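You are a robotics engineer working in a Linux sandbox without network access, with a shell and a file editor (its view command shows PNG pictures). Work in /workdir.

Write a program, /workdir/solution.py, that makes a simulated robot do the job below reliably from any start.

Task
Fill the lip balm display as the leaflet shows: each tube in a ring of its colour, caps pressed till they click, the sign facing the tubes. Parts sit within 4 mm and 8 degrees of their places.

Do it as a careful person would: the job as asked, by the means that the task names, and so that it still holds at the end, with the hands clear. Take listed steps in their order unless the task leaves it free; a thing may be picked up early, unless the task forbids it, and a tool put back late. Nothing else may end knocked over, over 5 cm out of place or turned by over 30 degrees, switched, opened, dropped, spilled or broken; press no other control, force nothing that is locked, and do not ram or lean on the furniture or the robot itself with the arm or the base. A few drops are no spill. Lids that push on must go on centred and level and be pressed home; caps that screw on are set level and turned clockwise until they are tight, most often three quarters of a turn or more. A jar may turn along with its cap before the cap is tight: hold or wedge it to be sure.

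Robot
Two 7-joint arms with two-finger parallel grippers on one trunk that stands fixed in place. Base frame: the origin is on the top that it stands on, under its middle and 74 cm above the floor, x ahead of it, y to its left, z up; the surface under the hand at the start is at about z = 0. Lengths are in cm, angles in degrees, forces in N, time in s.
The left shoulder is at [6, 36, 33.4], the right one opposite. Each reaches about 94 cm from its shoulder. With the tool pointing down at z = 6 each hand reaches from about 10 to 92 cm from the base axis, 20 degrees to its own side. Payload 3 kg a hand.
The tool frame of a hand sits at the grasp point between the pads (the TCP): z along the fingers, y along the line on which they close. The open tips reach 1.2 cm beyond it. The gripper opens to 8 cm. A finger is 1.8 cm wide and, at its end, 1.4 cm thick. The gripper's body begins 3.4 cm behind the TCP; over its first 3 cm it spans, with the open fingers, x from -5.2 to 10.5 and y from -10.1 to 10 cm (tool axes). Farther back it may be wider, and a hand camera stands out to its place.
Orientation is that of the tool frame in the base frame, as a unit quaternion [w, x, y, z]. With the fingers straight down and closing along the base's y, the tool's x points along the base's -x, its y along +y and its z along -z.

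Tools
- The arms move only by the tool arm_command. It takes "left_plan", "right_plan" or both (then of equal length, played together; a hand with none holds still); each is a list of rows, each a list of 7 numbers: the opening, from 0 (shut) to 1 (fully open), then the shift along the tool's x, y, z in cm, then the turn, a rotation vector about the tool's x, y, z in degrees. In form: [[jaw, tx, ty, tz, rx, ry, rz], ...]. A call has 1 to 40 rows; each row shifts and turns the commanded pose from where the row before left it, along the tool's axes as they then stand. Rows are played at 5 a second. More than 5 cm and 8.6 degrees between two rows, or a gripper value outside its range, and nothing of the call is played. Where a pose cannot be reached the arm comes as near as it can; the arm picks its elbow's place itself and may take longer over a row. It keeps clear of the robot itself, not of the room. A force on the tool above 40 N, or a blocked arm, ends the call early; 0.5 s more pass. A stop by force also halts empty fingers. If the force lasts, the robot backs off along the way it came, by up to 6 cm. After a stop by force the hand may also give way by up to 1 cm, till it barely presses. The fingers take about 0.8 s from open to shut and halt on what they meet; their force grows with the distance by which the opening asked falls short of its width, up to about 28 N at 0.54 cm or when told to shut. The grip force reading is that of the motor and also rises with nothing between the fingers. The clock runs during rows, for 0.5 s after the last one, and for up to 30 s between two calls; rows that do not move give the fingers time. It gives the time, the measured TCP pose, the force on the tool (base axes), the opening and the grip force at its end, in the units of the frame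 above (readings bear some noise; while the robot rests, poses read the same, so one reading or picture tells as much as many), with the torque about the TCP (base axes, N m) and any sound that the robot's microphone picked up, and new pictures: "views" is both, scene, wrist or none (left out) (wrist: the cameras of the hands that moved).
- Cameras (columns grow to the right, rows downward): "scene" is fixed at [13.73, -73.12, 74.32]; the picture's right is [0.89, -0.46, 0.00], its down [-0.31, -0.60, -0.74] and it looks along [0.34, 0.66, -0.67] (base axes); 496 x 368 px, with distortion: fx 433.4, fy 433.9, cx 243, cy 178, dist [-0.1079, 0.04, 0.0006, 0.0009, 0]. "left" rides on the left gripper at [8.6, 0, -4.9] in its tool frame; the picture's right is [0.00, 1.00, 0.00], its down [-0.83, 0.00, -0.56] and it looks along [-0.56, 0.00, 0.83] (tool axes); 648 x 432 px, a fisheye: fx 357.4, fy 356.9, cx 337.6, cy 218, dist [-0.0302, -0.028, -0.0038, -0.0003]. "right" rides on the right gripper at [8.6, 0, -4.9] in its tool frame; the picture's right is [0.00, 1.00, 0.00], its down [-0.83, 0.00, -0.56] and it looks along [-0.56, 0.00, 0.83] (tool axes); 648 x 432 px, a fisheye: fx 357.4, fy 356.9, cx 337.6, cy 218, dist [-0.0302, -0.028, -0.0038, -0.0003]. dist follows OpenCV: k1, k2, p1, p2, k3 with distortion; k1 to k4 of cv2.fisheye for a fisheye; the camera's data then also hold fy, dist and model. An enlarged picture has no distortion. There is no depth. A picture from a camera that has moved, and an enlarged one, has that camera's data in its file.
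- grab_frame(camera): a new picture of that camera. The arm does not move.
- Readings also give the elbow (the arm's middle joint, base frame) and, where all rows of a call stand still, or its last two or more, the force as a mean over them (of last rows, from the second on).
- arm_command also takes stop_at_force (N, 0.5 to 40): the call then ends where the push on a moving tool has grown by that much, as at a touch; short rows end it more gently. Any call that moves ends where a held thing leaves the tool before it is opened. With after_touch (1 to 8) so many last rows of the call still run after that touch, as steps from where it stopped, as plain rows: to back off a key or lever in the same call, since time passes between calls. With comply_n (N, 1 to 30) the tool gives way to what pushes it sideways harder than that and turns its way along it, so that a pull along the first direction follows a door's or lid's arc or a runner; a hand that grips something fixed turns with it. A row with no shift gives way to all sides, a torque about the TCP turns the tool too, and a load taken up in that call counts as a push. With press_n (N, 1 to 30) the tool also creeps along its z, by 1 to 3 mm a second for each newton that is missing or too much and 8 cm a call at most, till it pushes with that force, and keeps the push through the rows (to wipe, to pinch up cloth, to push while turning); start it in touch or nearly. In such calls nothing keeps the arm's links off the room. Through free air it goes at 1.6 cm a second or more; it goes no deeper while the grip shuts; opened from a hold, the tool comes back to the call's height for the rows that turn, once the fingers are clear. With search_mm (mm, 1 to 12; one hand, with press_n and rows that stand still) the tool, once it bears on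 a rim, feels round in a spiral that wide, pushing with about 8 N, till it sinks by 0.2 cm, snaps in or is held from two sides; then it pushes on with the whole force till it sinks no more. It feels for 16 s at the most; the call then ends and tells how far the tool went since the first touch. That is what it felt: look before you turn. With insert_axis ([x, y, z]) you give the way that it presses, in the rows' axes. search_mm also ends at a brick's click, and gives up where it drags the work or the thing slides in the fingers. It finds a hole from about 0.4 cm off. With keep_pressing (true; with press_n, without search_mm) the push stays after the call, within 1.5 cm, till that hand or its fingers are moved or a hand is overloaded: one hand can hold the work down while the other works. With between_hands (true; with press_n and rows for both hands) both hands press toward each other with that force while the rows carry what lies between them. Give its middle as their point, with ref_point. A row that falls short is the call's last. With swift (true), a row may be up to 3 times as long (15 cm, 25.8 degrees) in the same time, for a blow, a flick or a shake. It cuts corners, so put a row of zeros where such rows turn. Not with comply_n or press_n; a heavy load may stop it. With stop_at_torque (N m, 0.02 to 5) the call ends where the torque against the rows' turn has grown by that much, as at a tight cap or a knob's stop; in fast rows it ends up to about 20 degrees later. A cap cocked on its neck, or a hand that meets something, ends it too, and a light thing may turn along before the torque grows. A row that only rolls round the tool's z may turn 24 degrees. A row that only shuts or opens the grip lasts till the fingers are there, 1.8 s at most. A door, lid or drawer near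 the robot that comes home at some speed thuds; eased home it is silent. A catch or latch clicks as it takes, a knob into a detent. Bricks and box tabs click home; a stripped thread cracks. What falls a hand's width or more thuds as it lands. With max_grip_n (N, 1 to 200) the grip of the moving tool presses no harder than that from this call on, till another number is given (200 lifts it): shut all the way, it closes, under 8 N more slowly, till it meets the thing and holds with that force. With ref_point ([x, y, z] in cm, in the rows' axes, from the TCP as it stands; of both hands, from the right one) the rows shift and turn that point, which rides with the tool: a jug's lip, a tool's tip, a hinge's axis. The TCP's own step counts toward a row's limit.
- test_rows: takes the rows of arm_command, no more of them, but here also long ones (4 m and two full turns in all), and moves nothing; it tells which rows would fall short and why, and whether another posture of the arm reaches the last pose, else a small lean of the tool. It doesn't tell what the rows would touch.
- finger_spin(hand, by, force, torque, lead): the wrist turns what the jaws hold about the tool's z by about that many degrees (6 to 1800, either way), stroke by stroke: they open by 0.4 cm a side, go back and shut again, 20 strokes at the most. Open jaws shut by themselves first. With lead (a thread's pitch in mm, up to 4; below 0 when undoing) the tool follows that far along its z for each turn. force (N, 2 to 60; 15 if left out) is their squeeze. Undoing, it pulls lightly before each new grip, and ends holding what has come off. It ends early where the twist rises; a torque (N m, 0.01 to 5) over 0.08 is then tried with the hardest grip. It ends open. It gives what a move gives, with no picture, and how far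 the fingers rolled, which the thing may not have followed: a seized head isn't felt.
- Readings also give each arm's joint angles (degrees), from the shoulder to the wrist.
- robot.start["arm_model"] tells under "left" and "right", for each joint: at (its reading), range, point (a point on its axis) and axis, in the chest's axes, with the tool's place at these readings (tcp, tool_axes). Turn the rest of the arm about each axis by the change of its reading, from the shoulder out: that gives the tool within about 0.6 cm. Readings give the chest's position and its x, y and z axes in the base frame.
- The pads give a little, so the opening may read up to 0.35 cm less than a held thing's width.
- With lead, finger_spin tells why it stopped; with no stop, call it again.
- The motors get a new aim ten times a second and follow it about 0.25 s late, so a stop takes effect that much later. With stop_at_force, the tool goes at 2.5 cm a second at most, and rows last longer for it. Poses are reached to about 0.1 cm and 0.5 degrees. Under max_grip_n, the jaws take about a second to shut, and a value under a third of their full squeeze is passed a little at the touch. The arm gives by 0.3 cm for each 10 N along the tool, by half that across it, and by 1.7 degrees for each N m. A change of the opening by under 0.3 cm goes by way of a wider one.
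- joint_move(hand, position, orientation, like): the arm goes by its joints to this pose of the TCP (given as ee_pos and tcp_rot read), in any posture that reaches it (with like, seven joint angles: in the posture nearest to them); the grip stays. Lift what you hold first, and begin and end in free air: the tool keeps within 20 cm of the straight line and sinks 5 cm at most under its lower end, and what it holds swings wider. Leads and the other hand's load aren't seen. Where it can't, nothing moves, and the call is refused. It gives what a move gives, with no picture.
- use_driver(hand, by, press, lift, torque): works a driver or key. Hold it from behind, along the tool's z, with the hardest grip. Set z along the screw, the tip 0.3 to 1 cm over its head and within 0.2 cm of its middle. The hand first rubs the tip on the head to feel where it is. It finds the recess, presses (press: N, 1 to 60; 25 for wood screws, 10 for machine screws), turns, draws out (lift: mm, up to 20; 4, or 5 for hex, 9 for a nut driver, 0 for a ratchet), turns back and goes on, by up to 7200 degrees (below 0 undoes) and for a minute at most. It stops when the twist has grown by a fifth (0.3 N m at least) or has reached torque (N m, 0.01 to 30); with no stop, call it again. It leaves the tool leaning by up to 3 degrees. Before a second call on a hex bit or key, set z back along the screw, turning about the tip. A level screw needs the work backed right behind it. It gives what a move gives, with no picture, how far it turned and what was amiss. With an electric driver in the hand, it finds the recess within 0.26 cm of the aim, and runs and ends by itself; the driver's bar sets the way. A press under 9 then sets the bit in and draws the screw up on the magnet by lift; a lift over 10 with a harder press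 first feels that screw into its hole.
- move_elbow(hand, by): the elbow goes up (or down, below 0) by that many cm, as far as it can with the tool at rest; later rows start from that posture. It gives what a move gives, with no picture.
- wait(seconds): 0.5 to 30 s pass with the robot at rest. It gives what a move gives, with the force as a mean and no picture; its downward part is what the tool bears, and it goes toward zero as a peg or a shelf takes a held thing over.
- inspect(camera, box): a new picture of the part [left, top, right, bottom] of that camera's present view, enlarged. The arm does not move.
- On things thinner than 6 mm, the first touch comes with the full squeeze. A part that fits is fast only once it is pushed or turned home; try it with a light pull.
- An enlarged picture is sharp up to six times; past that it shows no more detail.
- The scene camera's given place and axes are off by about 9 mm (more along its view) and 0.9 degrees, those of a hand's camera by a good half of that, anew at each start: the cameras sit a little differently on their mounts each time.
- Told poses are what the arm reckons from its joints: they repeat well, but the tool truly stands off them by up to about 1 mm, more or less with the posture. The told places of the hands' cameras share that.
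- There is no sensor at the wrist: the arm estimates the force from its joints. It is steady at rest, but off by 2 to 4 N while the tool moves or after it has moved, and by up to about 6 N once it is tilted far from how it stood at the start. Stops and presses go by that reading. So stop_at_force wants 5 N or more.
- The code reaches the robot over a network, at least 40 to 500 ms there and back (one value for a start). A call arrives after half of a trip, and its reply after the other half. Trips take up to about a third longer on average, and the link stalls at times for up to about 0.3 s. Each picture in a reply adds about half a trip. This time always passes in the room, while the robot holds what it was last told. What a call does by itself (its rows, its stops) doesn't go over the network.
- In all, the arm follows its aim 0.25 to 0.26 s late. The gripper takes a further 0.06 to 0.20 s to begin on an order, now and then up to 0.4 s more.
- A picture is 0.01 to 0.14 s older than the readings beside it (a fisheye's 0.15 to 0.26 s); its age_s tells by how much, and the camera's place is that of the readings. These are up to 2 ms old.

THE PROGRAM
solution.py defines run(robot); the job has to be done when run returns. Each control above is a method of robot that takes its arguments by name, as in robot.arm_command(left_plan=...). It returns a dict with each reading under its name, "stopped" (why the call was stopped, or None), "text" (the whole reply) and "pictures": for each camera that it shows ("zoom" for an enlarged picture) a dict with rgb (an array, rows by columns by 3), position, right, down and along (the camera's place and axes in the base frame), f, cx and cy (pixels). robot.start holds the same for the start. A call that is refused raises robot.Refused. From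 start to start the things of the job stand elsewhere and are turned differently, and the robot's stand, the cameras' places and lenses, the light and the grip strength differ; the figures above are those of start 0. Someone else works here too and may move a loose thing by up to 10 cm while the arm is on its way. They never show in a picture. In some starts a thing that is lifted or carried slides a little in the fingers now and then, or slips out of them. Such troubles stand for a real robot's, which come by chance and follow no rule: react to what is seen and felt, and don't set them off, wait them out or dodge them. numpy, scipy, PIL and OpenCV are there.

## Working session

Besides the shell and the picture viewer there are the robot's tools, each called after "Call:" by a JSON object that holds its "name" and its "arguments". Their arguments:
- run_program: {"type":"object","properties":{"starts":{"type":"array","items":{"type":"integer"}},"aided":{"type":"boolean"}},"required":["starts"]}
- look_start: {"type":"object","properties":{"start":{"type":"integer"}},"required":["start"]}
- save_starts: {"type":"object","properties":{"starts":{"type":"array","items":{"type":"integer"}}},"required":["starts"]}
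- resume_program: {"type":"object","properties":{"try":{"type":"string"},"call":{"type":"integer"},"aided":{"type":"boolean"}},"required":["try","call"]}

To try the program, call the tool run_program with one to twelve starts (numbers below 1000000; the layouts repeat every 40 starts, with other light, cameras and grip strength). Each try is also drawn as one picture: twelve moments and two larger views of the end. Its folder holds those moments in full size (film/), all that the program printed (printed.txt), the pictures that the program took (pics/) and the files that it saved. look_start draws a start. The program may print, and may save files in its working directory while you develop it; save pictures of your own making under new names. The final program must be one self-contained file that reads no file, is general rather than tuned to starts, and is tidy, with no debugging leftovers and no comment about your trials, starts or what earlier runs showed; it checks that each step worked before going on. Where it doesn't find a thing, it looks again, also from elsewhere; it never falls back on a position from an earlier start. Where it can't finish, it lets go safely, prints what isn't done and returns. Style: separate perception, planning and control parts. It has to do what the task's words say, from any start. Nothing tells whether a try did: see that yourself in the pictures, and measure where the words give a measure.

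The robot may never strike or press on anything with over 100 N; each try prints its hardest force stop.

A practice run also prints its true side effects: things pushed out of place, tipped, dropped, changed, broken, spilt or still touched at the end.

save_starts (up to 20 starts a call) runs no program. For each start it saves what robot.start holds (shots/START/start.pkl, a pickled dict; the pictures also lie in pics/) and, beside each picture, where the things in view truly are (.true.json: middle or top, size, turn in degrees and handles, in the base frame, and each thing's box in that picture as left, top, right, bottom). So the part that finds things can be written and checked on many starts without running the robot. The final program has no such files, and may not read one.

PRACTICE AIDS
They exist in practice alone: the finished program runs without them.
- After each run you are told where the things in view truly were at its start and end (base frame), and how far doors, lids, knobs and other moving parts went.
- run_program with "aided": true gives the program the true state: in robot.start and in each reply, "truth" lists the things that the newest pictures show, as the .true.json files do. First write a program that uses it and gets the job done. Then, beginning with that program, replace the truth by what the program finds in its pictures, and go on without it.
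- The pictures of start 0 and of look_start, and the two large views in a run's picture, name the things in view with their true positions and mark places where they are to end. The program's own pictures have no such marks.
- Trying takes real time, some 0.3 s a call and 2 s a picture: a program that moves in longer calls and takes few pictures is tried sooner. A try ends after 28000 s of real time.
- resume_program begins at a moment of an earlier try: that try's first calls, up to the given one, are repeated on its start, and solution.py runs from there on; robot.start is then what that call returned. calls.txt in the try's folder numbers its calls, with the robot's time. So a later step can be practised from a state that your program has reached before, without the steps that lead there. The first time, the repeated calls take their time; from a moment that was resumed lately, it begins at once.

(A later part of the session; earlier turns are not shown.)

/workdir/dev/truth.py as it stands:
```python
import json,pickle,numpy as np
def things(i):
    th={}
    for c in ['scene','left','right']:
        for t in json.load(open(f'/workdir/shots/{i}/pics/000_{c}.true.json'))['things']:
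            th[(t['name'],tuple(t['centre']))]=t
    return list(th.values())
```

View /workdir/runs/003_start4/pics/000_scene.png

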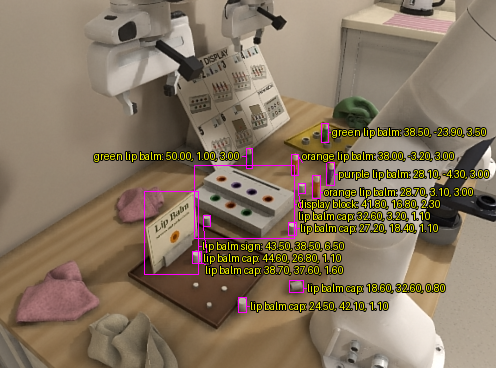

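```bash
cd /workdir/dev; sed -i "s/        else:/        elif 'size' in t:/" plot.py; python3 plot.py
```

```text
0 4.4 [52.64, 13.48, 29.91] [64.81, -24.66, 34.0] [0.0, 0.0, 1.0, 0.0] [0.0, 0.01, 33.39] [6.0, 36.0, 0.0] [ 13.73 -73.12  74.32] 357.4 (432, 648, 3) (368, 496, 3) []
1 4.9 [65.88, 20.76, 32.84] [49.36, -33.7, 30.14] [0.001, 0.0, 1.0, 0.0] [0.01, -0.02, 33.39] [6.0, 36.0, 0.0] [ -2.62 -68.15  77.43] 357.4 (432, 648, 3) (368, 496, 3) []
2 5.5 [55.33, 8.56, 31.5] [45.68, -30.69, 28.5] [0.0, 0.0, 1.0, 0.0] [0.0, -0.0, 33.4] [6.0, 36.0, 0.0] [  15.1  -101.05   33.  ] 357.4 (432, 648, 3) (368, 496, 3) [('lip balm cap', [34.1, 5.9, 0.8], [1.7, 1.7, 2.1], 95.0)]
3 3.4 [55.12, 35.11, 31.07] [62.64, -17.08, 26.45] [-0.001, 0.002, 1.0, 0.001] [0.01, 0.0, 33.39] [6.0, 36.0, 0.0] [  6.93   7.1  108.22] 357.4 (432, 648, 3) (368, 496, 3) []
4 3.9 [45.76, 37.84, 34.37] [58.6, -11.37, 30.4] [0.0, 0.0, 1.0, 0.0] [-0.01, -0.01, 33.41] [6.0, 36.0, 0.0] [-2.23 81.35 61.33] 357.4 (432, 648, 3) (368, 496, 3) [('lip balm cap', [18.6, 32.6, 0.8], [1.7, 1.7, 2.1], 145.0)]
5 5.6 [47.73, 28.95, 27.93] [65.89, -20.81, 30.27] [0.0, 0.0, 1.0, 0.0] [0.01, 0.01, 33.41] [6.0, 36.0, 0.0] [ 2.12 11.36 99.54] 357.4 (432, 648, 3) (368, 496, 3) [('lip balm cap', [50.0, 23.0, 0.8], [1.7, 1.7, 2.1], -86.0)]
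6 4.8 [48.9, 17.57, 30.6] [51.0, -19.66, 35.26] [0.0, 0.0, 1.0, 0.0] [0.0, 0.02, 33.39] [6.0, 36.0, 0.0] [ -0.76 -74.81  77.6 ] 357.4 (432, 648, 3) (368, 496, 3) []
7 4.4 [68.4, 13.36, 27.09] [53.63, -32.71, 26.8] [0.0, 0.0, 1.0, 0.0] [-0.0, 0.02, 33.39] [6.0, 36.0, 0.0] [ 12.9  -81.19  70.86] 357.4 (432, 648, 3) (368, 496, 3) []
8 9.6 [59.75, 21.36, 26.87] [54.91, -37.79, 27.28] [0.0, 0.0, 1.0, 0.0] [-0.01, 0.01, 33.4] [6.0, 36.0, 0.0] [ 12.92 -73.62  80.27] 357.4 (432, 648, 3) (368, 496, 3) []
9 4.0 [50.78, 27.99, 27.61] [54.51, -12.76, 27.37] [0.0, -0.001, 1.0, 0.0] [0.0, -0.02, 33.41] [6.0, 36.0, 0.0] [ 4.53 77.68 64.66] 357.4 (432, 648, 3) (368, 496, 3) []
10 3.6 [38.02, 46.21, 31.55] [56.86, 0.29, 34.44] [0.0, 0.0, 1.0, 0.001] [0.01, 0.0, 33.4] [6.0, 36.0, 0.0] [ -5.66   3.08 105.09] 357.4 (432, 648, 3) (368, 496, 3) []
11 4.0 [50.02, 38.89, 36.22] [58.86, -11.72, 29.61] [0.0, 0.001, 1.0, 0.0] [0.0, -0.01, 33.37] [6.0, 36.0, 0.0] [-1.1  69.16 85.8 ] 357.4 (432, 648, 3) (368, 496, 3) [('display leaflet', [64.0, -10.5, 13.3], [42.0, 19.3, 26.5], -90.0)]
12 5.6 [59.61, 17.43, 29.35] [56.76, -28.51, 34.36] [0.0, 0.0, 1.0, 0.0] [-0.01, -0.0, 33.38] [6.0, 36.0, 0.0] [ -3.19 -10.5  107.53] 357.4 (432, 648, 3) (368, 496, 3) []
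13 3.9 [54.89, 20.89, 28.05] [61.06, -29.65, 33.47] [0.0, 0.001, 1.0, 0.0] [0.0, -0.01, 33.38] [6.0, 36.0, 0.0] [ 11.1  -71.39  70.65] 357.4 (432, 648, 3) (368, 496, 3) []
14 5.5 [51.81, 34.99, 33.89] [57.24, -14.36, 30.41] [0.0, 0.0, 1.0, 0.0] [0.02, 0.02, 33.4] [6.0, 36.0, 0.0] [ 2.36 67.44 73.72] 357.4 (432, 648, 3) (368, 496, 3) [('display leaflet', [63.9, -16.2, 13.3], [42.0, 19.3, 26.5], -91.0)]
15 4.0 [58.81, 34.56, 33.05] [66.64, -12.97, 35.91] [0.0, -0.001, 1.0, 0.0] [-0.0, -0.0, 33.42] [6.0, 36.0, 0.0] [ 12.89 -86.55  36.95] 357.4 (432, 648, 3) (368, 496, 3) []
16 4.3 [59.73, 32.35, 33.64] [65.44, -23.19, 33.96] [0.0, 0.001, 1.0, 0.0] [-0.01, 0.0, 33.4] [6.0, 36.0, 0.0] [10.32 75.41 60.26] 357.4 (432, 648, 3) (368, 496, 3) []
17 3.5 [62.21, 10.37, 26.69] [58.16, -34.21, 29.51] [0.0, 0.0, 1.0, 0.001] [0.0, -0.0, 33.42] [6.0, 36.0, 0.0] [ -1.07 -11.53 104.27] 357.4 (432, 648, 3) (368, 496, 3) []
18 4.6 [55.63, 6.31, 34.53] [50.41, -44.43, 25.27] [0.0, -0.001, 1.0, 0.0] [-0.01, -0.0, 33.41] [6.0, 36.0, 0.0] [  1.94 -70.47  76.08] 357.4 (432, 648, 3) (368, 496, 3) []
19 5.4 [60.77, 27.73, 34.77] [50.15, -24.89, 25.34] [0.0, 0.0, 1.0, 0.0] [-0.0, 0.01, 33.4] [6.0, 36.0, 0.0] [  6.24 -69.28  79.4 ] 357.4 (432, 648, 3) (368, 496, 3) []
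20 3.8 [56.39, 21.1, 30.14] [64.39, -24.88, 32.82] [0.0, 0.001, 1.0, 0.0] [-0.01, 0.01, 33.39] [6.0, 36.0, 0.0] [ 16.04 -88.01  37.12] 357.4 (432, 648, 3) (368, 496, 3) []
21 5.3 [49.24, 24.9, 26.43] [54.88, -21.15, 34.96] [0.0, -0.001, 1.0, 0.001] [-0.0, 0.01, 33.4] [6.0, 36.0, 0.0] [ 5.34 73.28 74.17] 357.4 (432, 648, 3) (368, 496, 3) [('display leaflet', [64.8, -21.4, 13.3], [42.0, 19.3, 26.5], -90.0)]
22 4.9 [59.79, 25.9, 31.58] [49.42, -20.75, 30.07] [0.0, 0.0, 1.0, 0.0] [0.0, 0.0, 33.4] [6.0, 36.0, 0.0] [ 2.03 77.24 50.62] 357.4 (432, 648, 3) (368, 496, 3) []
23 5.0 [64.95, 16.77, 28.85] [59.97, -34.63, 31.61] [0.0, -0.001, 1.0, 0.0] [0.0, -0.0, 33.4] [6.0, 36.0, 0.0] [  0.15 -79.96  71.4 ] 357.4 (432, 648, 3) (368, 496, 3) [('display leaflet', [63.6, -36.9, 13.3], [42.0, 19.3, 26.5], -92.0)]
24 5.4 [53.55, 34.04, 28.28] [59.3, -19.63, 25.55] [0.001, -0.001, 1.0, 0.0] [-0.02, 0.01, 33.41] [6.0, 36.0, 0.0] [-9.63  0.81 87.8 ] 357.4 (432, 648, 3) (368, 496, 3) [('display leaflet', [59.0, -15.5, 13.3], [42.0, 19.3, 26.5], -90.0)]
25 4.5 [51.3, 19.25, 30.13] [46.87, -30.71, 30.56] [0.0, 0.0, 1.0, 0.0] [-0.01, -0.0, 33.41] [6.0, 36.0, 0.0] [ 16.26 -70.11  66.23] 357.4 (432, 648, 3) (368, 496, 3) [('lip balm cap', [23.1, 20.5, 0.8], [1.7, 1.7, 2.1], -87.0)]
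26 4.4 [59.38, 20.98, 31.94] [49.63, -26.08, 27.47] [0.0, 0.0, 1.0, 0.0] [-0.01, -0.01, 33.4] [6.0, 36.0, 0.0] [  5.46 -79.64  80.31] 357.4 (432, 648, 3) (368, 496, 3) []
27 5.5 [45.49, 49.47, 30.42] [55.68, -5.72, 26.48] [0.0, 0.0, 1.0, 0.0] [0.02, 0.01, 33.41] [6.0, 36.0, 0.0] [ 6.17 89.19 43.32] 357.4 (432, 648, 3) (368, 496, 3) []
28 5.2 [54.09, 39.84, 27.68] [58.28, -13.65, 34.98] [0.0, 0.0, 1.0, 0.0] [0.01, -0.01, 33.39] [6.0, 36.0, 0.0] [  2.14  -4.98 109.91] 357.4 (432, 648, 3) (368, 496, 3) []
29 4.4 [66.47, 10.81, 29.86] [57.21, -38.79, 26.0] [0.0, 0.0, 1.0, 0.0] [-0.01, -0.01, 33.39] [6.0, 36.0, 0.0] [ 16.08 -67.45  77.37] 357.4 (432, 648, 3) (368, 496, 3) []
30 5.3 [51.43, 22.02, 31.79] [60.69, -29.41, 29.2] [0.0, 0.0, 1.0, 0.0] [-0.02, 0.0, 33.4] [6.0, 36.0, 0.0] [  3.28  -3.6  109.19] 357.4 (432, 648, 3) (368, 496, 3) []
31 4.6 [59.78, 29.42, 26.98] [61.11, -25.22, 26.02] [0.0, 0.001, 1.0, 0.0] [-0.01, 0.01, 33.39] [6.0, 36.0, 0.0] [  8.2   -2.17 104.84] 357.4 (432, 648, 3) (368, 496, 3) []
32 4.6 [65.61, 16.81, 27.36] [45.02, -26.2, 33.57] [0.0, 0.0, 1.0, 0.0] [0.0, 0.0, 33.39] [6.0, 36.0, 0.0] [-10.62  32.41  79.39] 357.4 (432, 648, 3) (368, 496, 3) []
33 6.0 [58.26, 31.24, 35.63] [55.23, -14.57, 32.55] [0.0, 0.001, 1.0, 0.0] [-0.02, -0.01, 33.4] [6.0, 36.0, 0.0] [ 14.3  -69.9   82.32] 357.4 (432, 648, 3) (368, 496, 3) []
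34 4.2 [56.07, 31.13, 33.05] [49.39, -15.48, 32.13] [0.0, 0.0, 1.0, 0.0] [-0.0, -0.0, 33.4] [6.0, 36.0, 0.0] [ 9.31 78.83 67.47] 357.4 (432, 648, 3) (368, 496, 3) []
35 6.4 [54.34, 11.4, 27.37] [56.75, -29.25, 26.15] [0.0, -0.001, 1.0, 0.0] [-0.01, 0.01, 33.4] [6.0, 36.0, 0.0] [ 13.06 -94.12  62.82] 357.4 (432, 648, 3) (368, 496, 3) []
36 6.9 [61.06, 30.82, 33.24] [50.22, -23.36, 28.62] [0.0, 0.0, 1.0, 0.0] [-0.0, 0.0, 33.4] [6.0, 36.0, 0.0] [ 6.64 66.99 70.17] 357.4 (432, 648, 3) (368, 496, 3) []
37 6.1 [57.62, 16.68, 28.58] [63.34, -28.18, 26.93] [0.0, 0.0, 1.0, 0.0] [0.0, -0.0, 33.38] [6.0, 36.0, 0.0] [ 11.69 -12.34 107.13] 357.4 (432, 648, 3) (368, 496, 3) []
38 5.5 [57.63, 8.84, 35.69] [55.12, -38.43, 27.31] [0.0, 0.0, 1.0, 0.0] [0.01, 0.01, 33.4] [6.0, 36.0, 0.0] [-12.72   9.44 138.67] 357.4 (432, 648, 3) (368, 496, 3) []
39 5.1 [56.35, 30.43, 33.58] [58.24, -25.42, 33.6] [0.0, 0.0, 1.0, 0.0] [-0.01, 0.0, 33.41] [6.0, 36.0, 0.0] [ 14.77 -71.56  82.44] 357.4 (432, 648, 3) (368, 496, 3) []
[ 12.5 -52.5   3. ] [52.  11.   3.5] [ 10.7 -20.8   0.8] [56.8 54.8  1.6]
(array([3. , 3.5]), array([212,  65])) (array([0.8, 1.1, 1.6]), array([  4, 215,  56]))
```

View /workdir/dev/lay0.png

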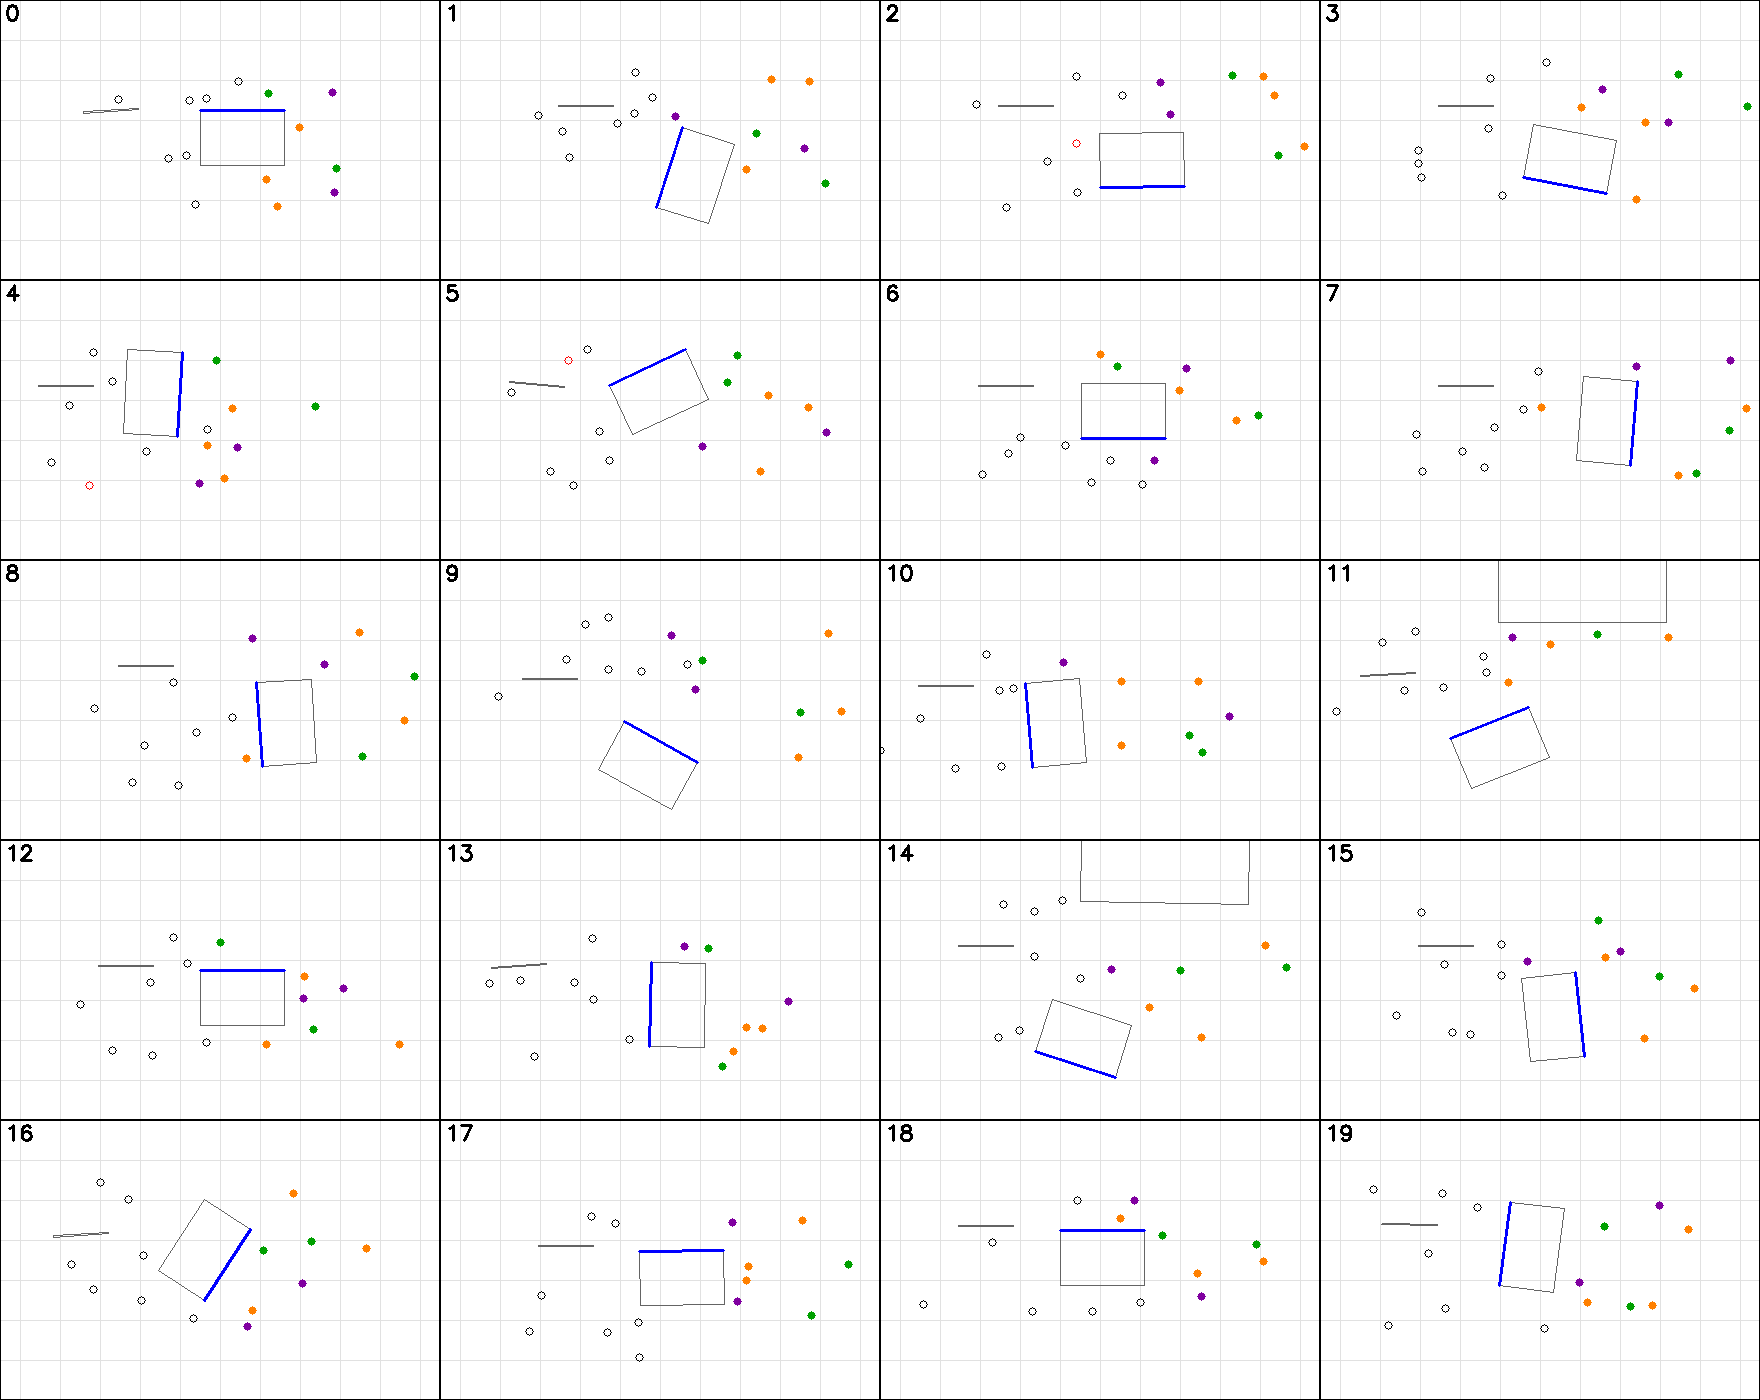

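View /workdir/dev/lay1.png

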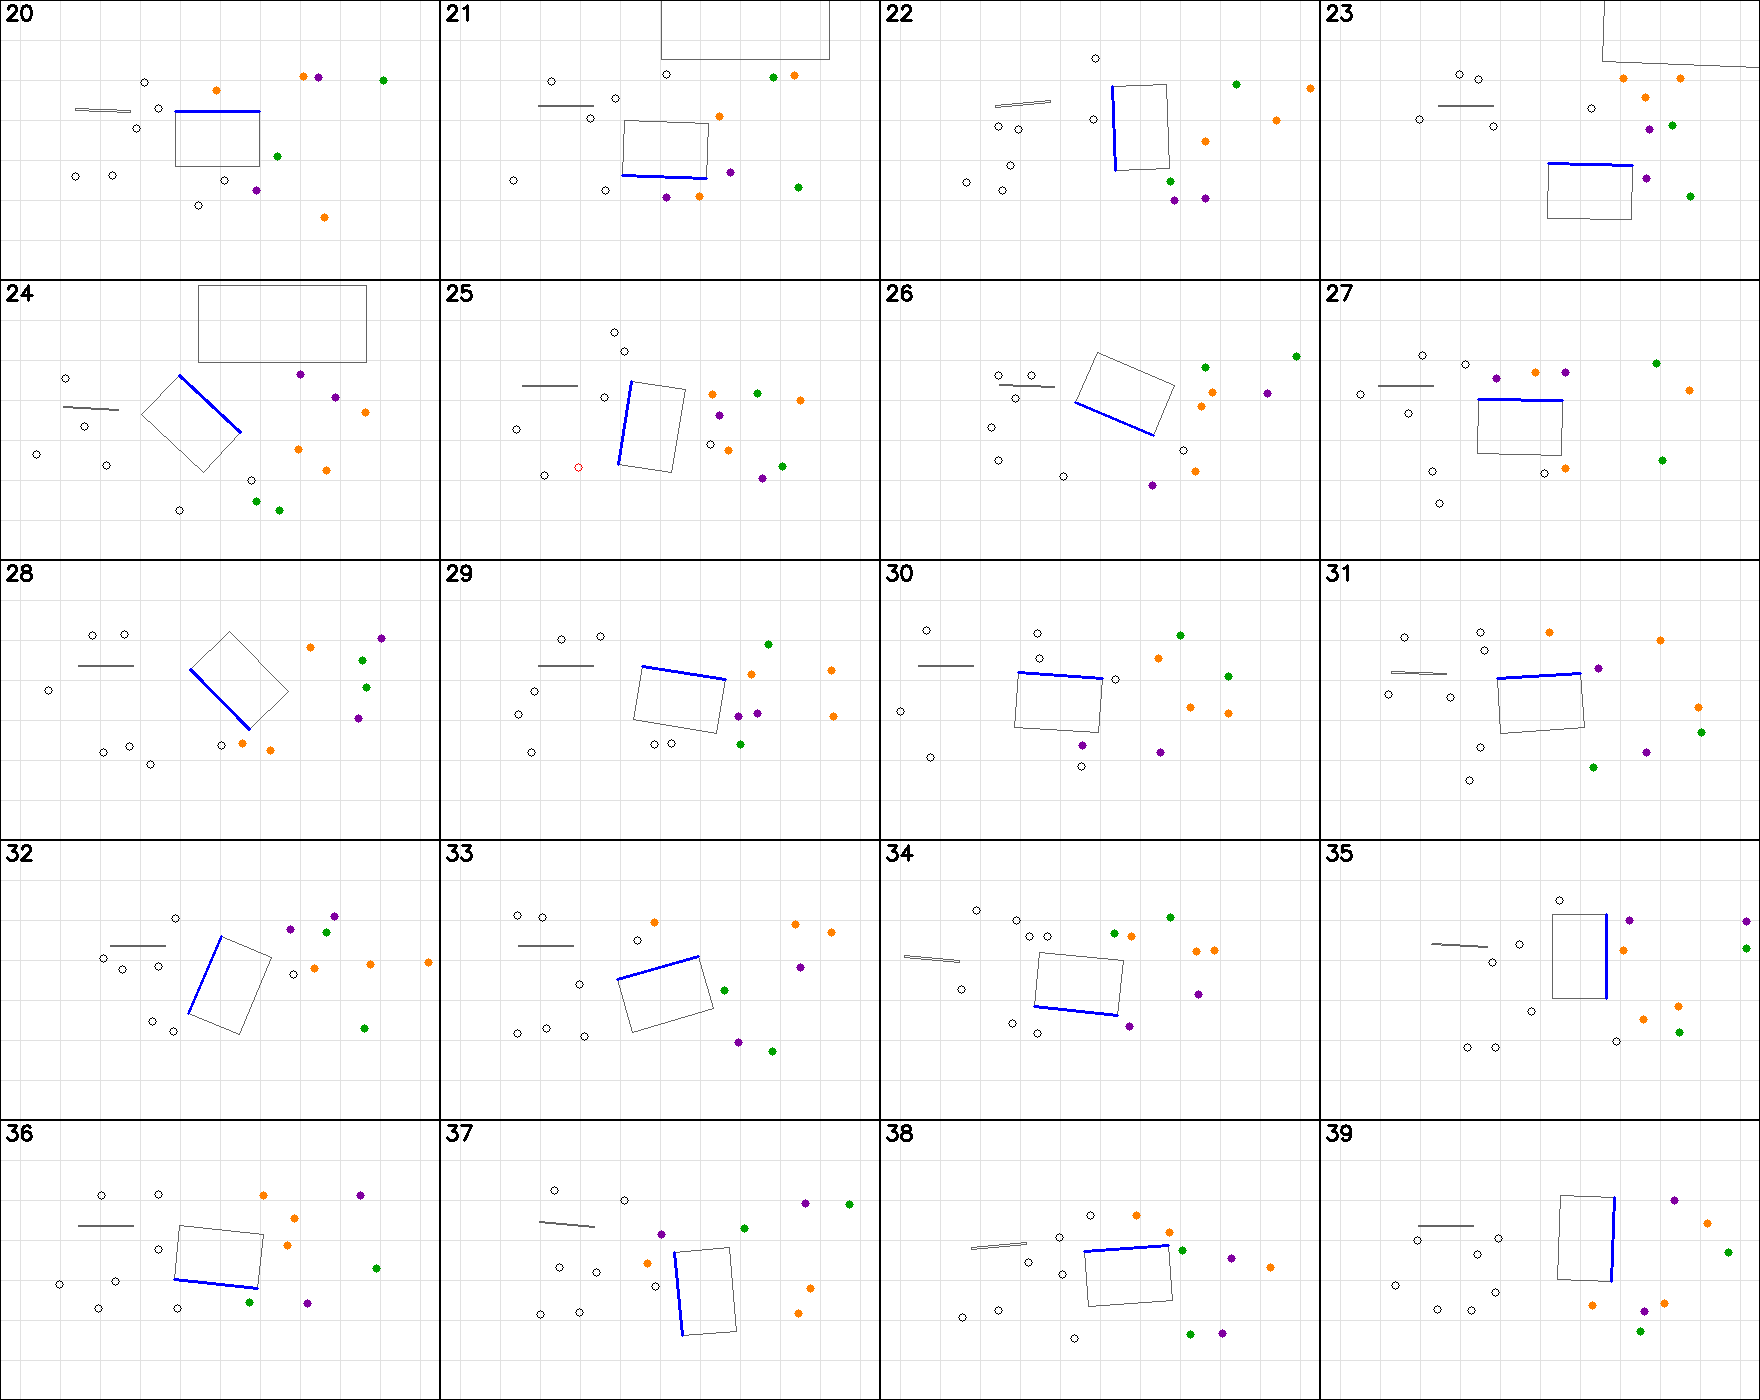

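```bash
cd /workdir; cat > dev/base.py <<'E'
import numpy as np, cv2, pickle, os, time
from scipy.spatial.transform import Rotation as Rot, Slerp
np.set_printoptions(precision=3, suppress=True, linewidth=200)
def q2R(q): return Rot.from_quat([q[1],q[2],q[3],q[0]]).as_matrix()
def R2q(R):
    q=Rot.from_matrix(R).as_quat(); return [q[3],q[0],q[1],q[2]]
DOWN=np.diag([-1.,1,-1])
def Rz(d): return Rot.from_euler('z',d,degrees=True).as_matrix()
def Ry(d): return Rot.from_euler('y',d,degrees=True).as_matrix()
def Rx(d): return Rot.from_euler('x',d,degrees=True).as_matrix()
def ori(yaw,pitch=0): return Rz(yaw)@Ry(pitch)@DOWN
class Bot:
    def __init__(s,robot):
        s.r=robot; s.last=robot.start; s.jaw={'left':1.,'right':1.}; s.n=0
        s.cmd={h:s.meas(h) for h in ('left','right')}
    def meas(s,h): return np.array(s.last[h+'_ee_pos'],float),q2R(s.last[h+'_tcp_rot'])
    def rows(s,h,p,R,jaw=None,step=4.,turn=8.,frm=None):
        p0,R0=frm or s.cmd[h]; p=np.array(p,float)
        rv=Rot.from_matrix(R0.T@R).as_rotvec()
        n=max(1,int(np.ceil(max(np.linalg.norm(p-p0)/step,np.degrees(np.linalg.norm(rv))/turn))))
        out=[];Rc=R0
        j=s.jaw[h] if jaw is None else jaw
        for i in range(n):
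            out.append([j,*(Rc.T@(p-p0)/n),*np.degrees(rv/n)]); Rc=Rc@Rot.from_rotvec(rv/n).as_matrix()
        return [[float(x) for x in r] for r in out]
    def go(s,h,p,R=None,jaw=None,step=4.,turn=8.,hold=0,views='none',**kw):
        if R is None: R=s.cmd[h][1]
        rows=s.rows(h,p,R,jaw,step,turn)
        if jaw is not None: s.jaw[h]=jaw
        rows+=[[s.jaw[h],0,0,0,0,0,0]]*hold
        while rows:
            s.last=s.r.arm_command(**{h+'_plan':rows[:40]},views=views if len(rows)<=40 else 'none',**kw); rows=rows[40:]
        s.cmd[h]=(np.array(p,float),R)
        pm,Rm=s.meas(h)
        print(h,'t',s.last['t'],'err',pm-s.cmd[h][0],np.degrees(Rot.from_matrix(Rm@R.T).as_rotvec()),'stop',s.last['stopped'],'F',s.last[h+'_ft_force'],'gap',s.last[h+'_finger_gap'],'q',s.last[h+'_joint angles'])
        if s.last['stopped']: s.cmd[h]=s.meas(h)
        return s.last
    def save(s,name,rep):
        pickle.dump(rep,open(name+'.pkl','wb'))
E
cat > dev/e1.py <<'E'
def run(robot):
    b=Bot(robot)
    print(os.getcwd(), robot.start.keys())
    print(robot.start.get('truth'))
    r=robot.inspect(camera='scene',box=[260,95,496,355]); print(r['text']); b.save('z0',r)
    b.go('right',[48,-24,22],ori(0,-25))
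    r=robot.grab_frame(camera='right'); print(r['text']); b.save('a0',r)
    for i,box in enumerate([[100,40,330,230],[310,40,540,230],[100,190,330,420],[310,190,540,420]]):
        r=robot.inspect(camera='right',box=box); b.save(f'zl{i}',r)
    print(r['text'],{k:v for k,v in r['pictures']['zoom'].items() if k!='rgb'},r['pictures']['zoom']['rgb'].shape)
    r=b.go('right',[35,-7,20],ori(0,15),views='both'); b.save('a1',r); print(r['text'])
    r=b.go('right',[38,-6,13],ori(0,0),views='wrist'); b.save('a2',r)
    r=robot.inspect(camera='right',box=[220,80,440,230]); b.save('z2',r)
    r=b.go('right',[38,-20,12],ori(0,0),views='wrist'); b.save('a3',r)
    r=b.go('right',[42,-20,9],ori(0,0),views='wrist'); b.save('a4',r)
    r=robot.inspect(camera='right',box=[240,100,440,330]); b.save('z3',r)
    r=b.go('right',[35,-35,25],ori(0,20),views='wrist'); b.save('a5',r)
    r=b.go('left',[35,27,22],ori(0,0),views='wrist'); b.save('a6',r)
    r=b.go('left',[31,8.5,8],ori(0,0),views='wrist'); b.save('a7',r)
    r=robot.inspect(camera='left',box=[280,130,400,250]); b.save('z4',r)
E
cat dev/base.py dev/e1.py > solution.py
```

```text
(no output)
```

Call:
{"name": "run_program", "arguments": {"starts": [0], "aided": true}}

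```text
start 0: the program ran to its end; ended at 19 s after 17 calls; force stops 0; side effects: none; picture: runs/004_start0/film.png
truly, at the start (base frame, cm): display block middle [35.5, -5.5, 2.3], turned -90.0 degrees; orange lip balm middle [18.3, -14.3, 3.0], turned 28.0 degrees; purple lip balm middle [21.9, -28.6, 3.0], turned 140.0 degrees; purple lip balm middle [46.8, -28.0, 3.5], turned 97.0 degrees; orange lip balm middle [25.1, -11.5, 3.0], turned 28.0 degrees; green lip balm middle [46.6, -12.0, 3.0], turned 35.0 degrees; orange lip balm middle [38.1, -19.9, 3.0], turned 167.0 degrees; green lip balm middle [27.9, -29.1, 3.5], turned 38.0 degrees; lip balm sign middle [42.3, 27.3, 6.5], turned -86.0 degrees; lip balm cap middle [31.1, 8.5, 1.1], turned 102.0 degrees; lip balm cap middle [45.5, 3.3, 1.1], turned -175.0 degrees; lip balm cap middle [49.6, -4.5, 1.1], turned 62.0 degrees; lip balm cap middle [45.1, 25.5, 1.6], turned -62.0 degrees; lip balm cap middle [18.8, 6.2, 1.1], turned -30.0 degrees; lip balm cap middle [30.4, 12.9, 1.1], turned -114.0 degrees; lip balm cap middle [44.9, 7.7, 1.1], turned -106.0 degrees
truly, at the end (base frame, cm): display block middle [35.5, -5.5, 2.3], turned -90.0 degrees; orange lip balm middle [18.3, -14.3, 3.0], turned 28.0 degrees; purple lip balm middle [21.9, -28.6, 3.0], turned 140.0 degrees; purple lip balm middle [46.8, -28.0, 3.5], turned 97.0 degrees; orange lip balm middle [25.1, -11.5, 3.0], turned 28.0 degrees; green lip balm middle [46.6, -12.0, 3.0], turned 35.0 degrees; orange lip balm middle [38.1, -19.9, 3.0], turned 167.0 degrees; green lip balm middle [27.9, -29.1, 3.5], turned 38.0 degrees; lip balm sign middle [42.3, 27.3, 6.5], turned -86.0 degrees; lip balm cap middle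 [31.1, 8.5, 1.1], turned 102.0 degrees; lip balm cap middle [45.5, 3.3, 1.1], turned -175.0 degrees; lip balm cap middle [49.6, -4.5, 1.1], turned 62.0 degrees; lip balm cap middle [45.1, 25.5, 1.6], turned -62.0 degrees; lip balm cap middle [18.8, 6.2, 1.1], turned -30.0 degrees; lip balm cap middle [30.4, 12.9, 1.1], turned -114.0 degrees; lip balm cap middle [44.9, 7.7, 1.1], turned -106.0 degrees
 0, 'foot_top_z': [0.0, 2.1]}, {'name': 'lip balm cap', 'centre': [30.4, 12.9, 1.1], 'size': [1.7, 1.7, 2.1], 'yaw': -114.0, 'tilt': 0, 'foot_top_z': [0.0, 2.1]}, {'name': 'lip balm cap', 'centre': [44.9, 7.7, 1.1], 'size': [1.7, 1.7, 2.1], 'yaw': -106.0, 'tilt': 0, 'foot_top_z': [0.0, 2.1]}]
1.36 times; it has an f, cx and cy of its own
right t 2.3 err [0.04 0.03 0.  ] [ 0.05  -0.07  -0.224] stop None F [2.2, -0.2, 1.0] gap 8.0 q [-0.6, -14.3, 15.4, 162.2, -19.7, 7.8, 34.3]
taken
2.10 times; it has an f, cx and cy of its own {'position': array([ 38.15, -23.92,  22.77]), 'right': array([0.002, 1.   , 0.001]), 'down': array([ 0.515, -0.002,  0.857]), 'along': array([ 0.857, -0.001, -0.515]), 'f': 751.1, 'cx': 66.6, 'cy': 67.3, 'age_s': 0.176} (648, 648, 3)
right t 6.4 err [-0.05  0.02  0.03] [-0.242  0.174 -0.084] stop None F [0.7, -0.6, -0.2] gap 8.0 q [25.2, -5.8, 16.6, 144.7, 14.4, 53.2, 31.8]
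t: 6.4
left_ee_pos: [52.64, 13.48, 29.91]
left_tcp_rot: [0.0, 0.0, 1.0, 0.0]
left_ft_force: [-0.7, -0.4, -0.3]
left_wrist_torque: [0.03, 0.03, -0.06]
left_finger_gap: 8.0
left_grip_force: 0.0
left_joint angles: [21.5, -3.0, 4.3, 127.2, 0.3, 55.8, 25.6]
left_elbow: [11.91, 33.01, 65.41]
right_ee_pos: [34.95, -6.98, 20.03]
right_tcp_rot: [-0.132, 0.001, 0.991, -0.002]
right_ft_force: [0.7, -0.6, -0.2]
right_wrist_torque: [0.08, 0.04, -0.01]
right_finger_gap: 8.0
right_grip_force: 0.1
right_joint angles: [25.2, -5.8, 16.6, 144.7, 14.4, 53.2, 31.8]
right_elbow: [9.2, -31.91, 65.6]
right joints allow a turn about the tool's z of: [90.0, -240.0]
chest position: [0.0, 0.01, 33.39]
chest axes: [[1.0, 0.0001, 0.0], [-0.0001, 1.0, 0.0], [0.0, 0.0, 1.0]]
right t 8.0 err [-0.03  0.01  0.05] [0.229 0.115 0.115] stop None F [0.1, 0.4, 0.1] gap 8.0 q [25.1, 4.2, 17.6, 149.3, -2.5, 26.6, 44.8]
right t 10.1 err [-0.02 -0.03  0.02] [0.344 0.    0.115] stop None F [0.3, 1.8, -1.3] gap 8.0 q [17.3, -5.1, 9.9, 164.1, 3.5, 20.9, 23.8]
right t 11.4 err [ 0.04 -0.05  0.02] [0.115 0.229 0.115] stop None F [0.1, 0.8, 1.5] gap 8.0 q [15.1, 5.9, 8.2, 157.0, -2.2, 17.3, 25.2]
right t 14.0 err [-0.08  0.02 -0.02] [ 0.153 -0.19   0.206] stop None F [-0.9, 0.8, -1.7] gap 8.0 q [3.8, -27.6, -2.1, 156.7, -0.3, 70.8, 2.0]
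left t 16.1 err [-0.06 -0.06 -0.07] [-0.229 -0.229  0.   ] stop None F [-2.5, 0.4, -0.6] gap 8.0 q [17.6, -35.3, -0.3, 170.4, -0.1, 44.6, 17.4]
left t 18.2 err [-0.01 -0.01 -0.01] [0.229 0.    0.115] stop None F [-2.3, 0.5, 0.1] gap 8.0 q [29.0, 5.9, 16.9, 160.6, -7.7, 14.1, 53.4]
```

```bash
cd /workdir/runs/004_start0; ls . pics film; cat calls.txt; head -c 600 printed.txt
```

```text
.:
a0.pkl
a1.pkl
a2.pkl
a3.pkl
a4.pkl
a5.pkl
a6.pkl
a7.pkl
calls.txt
film
film.png
pics
printed.txt
solution.py
z0.pkl
z2.pkl
z3.pkl
z4.pkl
zl0.pkl
zl1.pkl
zl2.pkl
zl3.pkl

film:
00_0s.png
01_0s.png
02_6s.png
03_6s.png
04_6s.png
05_11s.png
06_11s.png
07_18s.png
08_18s.png
09_18s.png
10_19s.png
11_19s.png

pics:
000_left.json
000_left.png
000_right.json
000_right.png
000_scene.json
000_scene.png
001_zoom.json
001_zoom.png
003_right.json
003_right.png
004_zoom.json
004_zoom.png
005_zoom.json
005_zoom.png
006_zoom.json
006_zoom.png
007_zoom.json
007_zoom.png
008_right.json
008_right.png
008_scene.json
008_scene.png
009_right.json
009_right.png
010_zoom.json
010_zoom.png
011_right.json
011_right.png
012_right.json
012_right.png
014_zoom.json
014_zoom.png
015_right.json
015_right.png
016_left.json
016_left.png
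017_left.json
017_left.png
019_zoom.json
019_zoom.png
1 0.2 s inspect
2 2.3 s arm_command
3 2.5 s grab_frame
4 2.9 s inspect
5 3.4 s inspect
6 3.8 s inspect
7 4.2 s inspect
8 6.4 s arm_command
9 8.0 s arm_command
10 8.4 s inspect
11 10.1 s arm_command
12 11.4 s arm_command
13 11.9 s inspect
14 14.0 s arm_command
15 16.1 s arm_command
16 18.2 s arm_command
17 18.6 s inspect
/workdir/runs/004_start0 dict_keys(['stopped', 'text', 't', 'left_ee_pos', 'left_tcp_rot', 'left_ft_force', 'left_wrist_torque', 'left_finger_gap', 'left_grip_force', 'left_joint angles', 'left_elbow', 'right_ee_pos', 'right_tcp_rot', 'right_ft_force', 'right_wrist_torque', 'right_finger_gap', 'right_grip_force', 'right_joint angles', 'right_elbow', 'chest position', 'chest axes', 'truth', 'pictures', 'arm_model'])
[{'name': 'display block', 'centre': [35.5, -5.5, 2.3], 'size': [21.0, 13.6, 4.6], 'yaw': -90.0, 'tilt': 0, 'foot_top_z': [0.0, 4.7]}, {'name': 'orange lip balm', 'centre': [18.3, -
```

View /workdir/runs/004_start0/film.png

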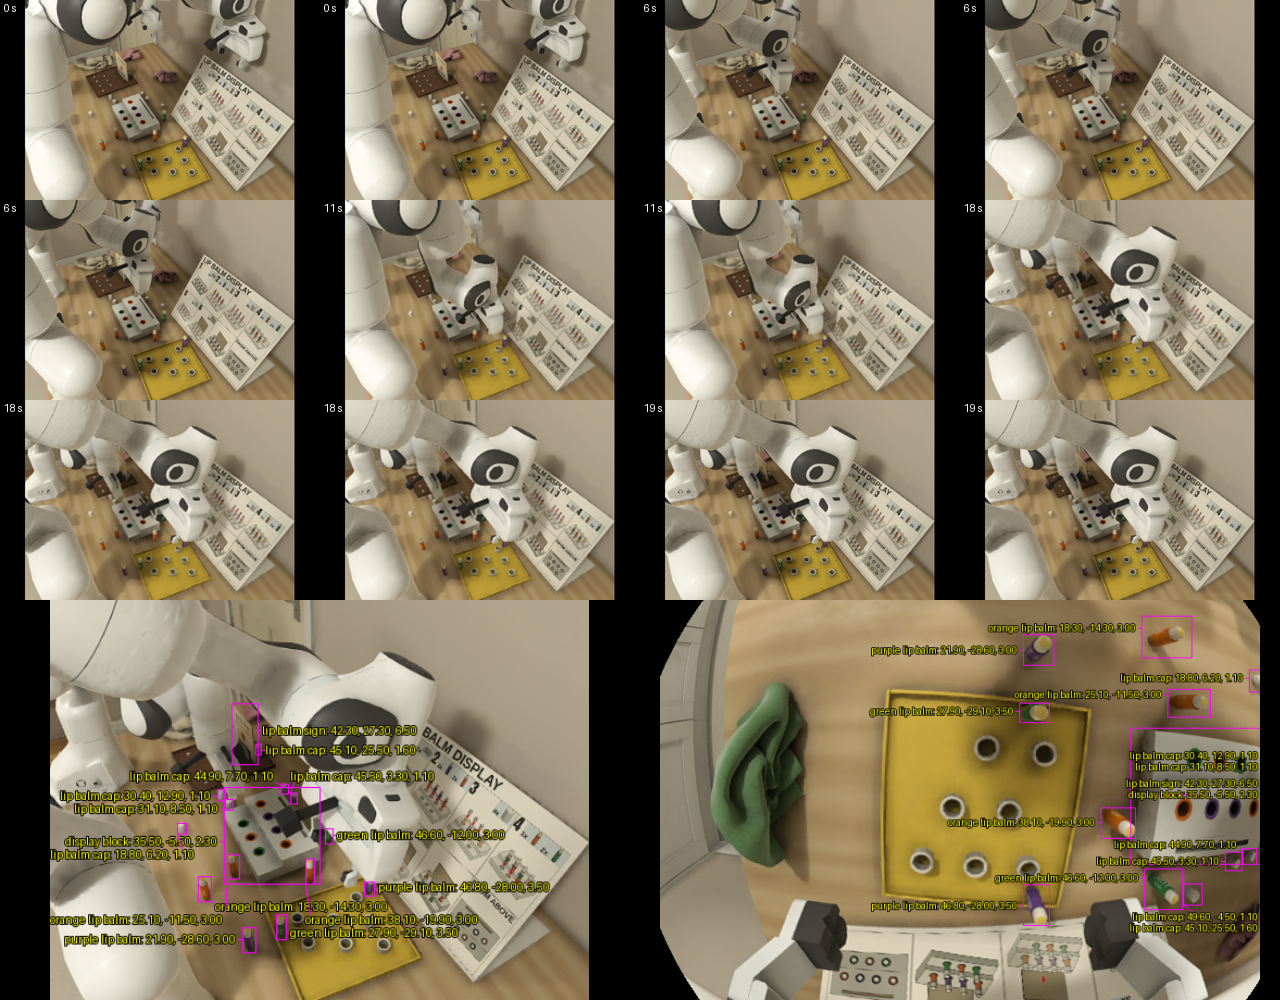

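```bash
cd /workdir/runs/004_start0/pics; python3 -c "
import cv2,numpy as np
def L(n): 
    im=cv2.imread(n)[::-1,::-1]; o=np.zeros((648,648,3),np.uint8); o[:im.shape[0],:im.shape[1]]=im; return o
cv2.imwrite('/workdir/dev/v.png',np.vstack([np.hstack([L('007_zoom.png'),L('006_zoom.png')]),np.hstack([L('005_zoom.png'),L('004_zoom.png')])]))
def M(n): 
    im=cv2.imread(n); print(n,im.shape); o=np.zeros((648,648,3),np.uint8); o[:im.shape[0],:im.shape[1]]=im; return o
cv2.imwrite('/workdir/dev/v2.png',np.vstack([np.hstack([M('009_right.png'),M('010_zoom.png'),M('014_zoom.png')]),np.hstack([M('016_left.png'),M('017_left.png'),M('019_zoom.png')])]))
"
```

```text
009_right.png (432, 648, 3)
010_zoom.png (648, 648, 3)
014_zoom.png (648, 648, 3)
016_left.png (432, 648, 3)
017_left.png (432, 648, 3)
019_zoom.png (648, 648, 3)
```

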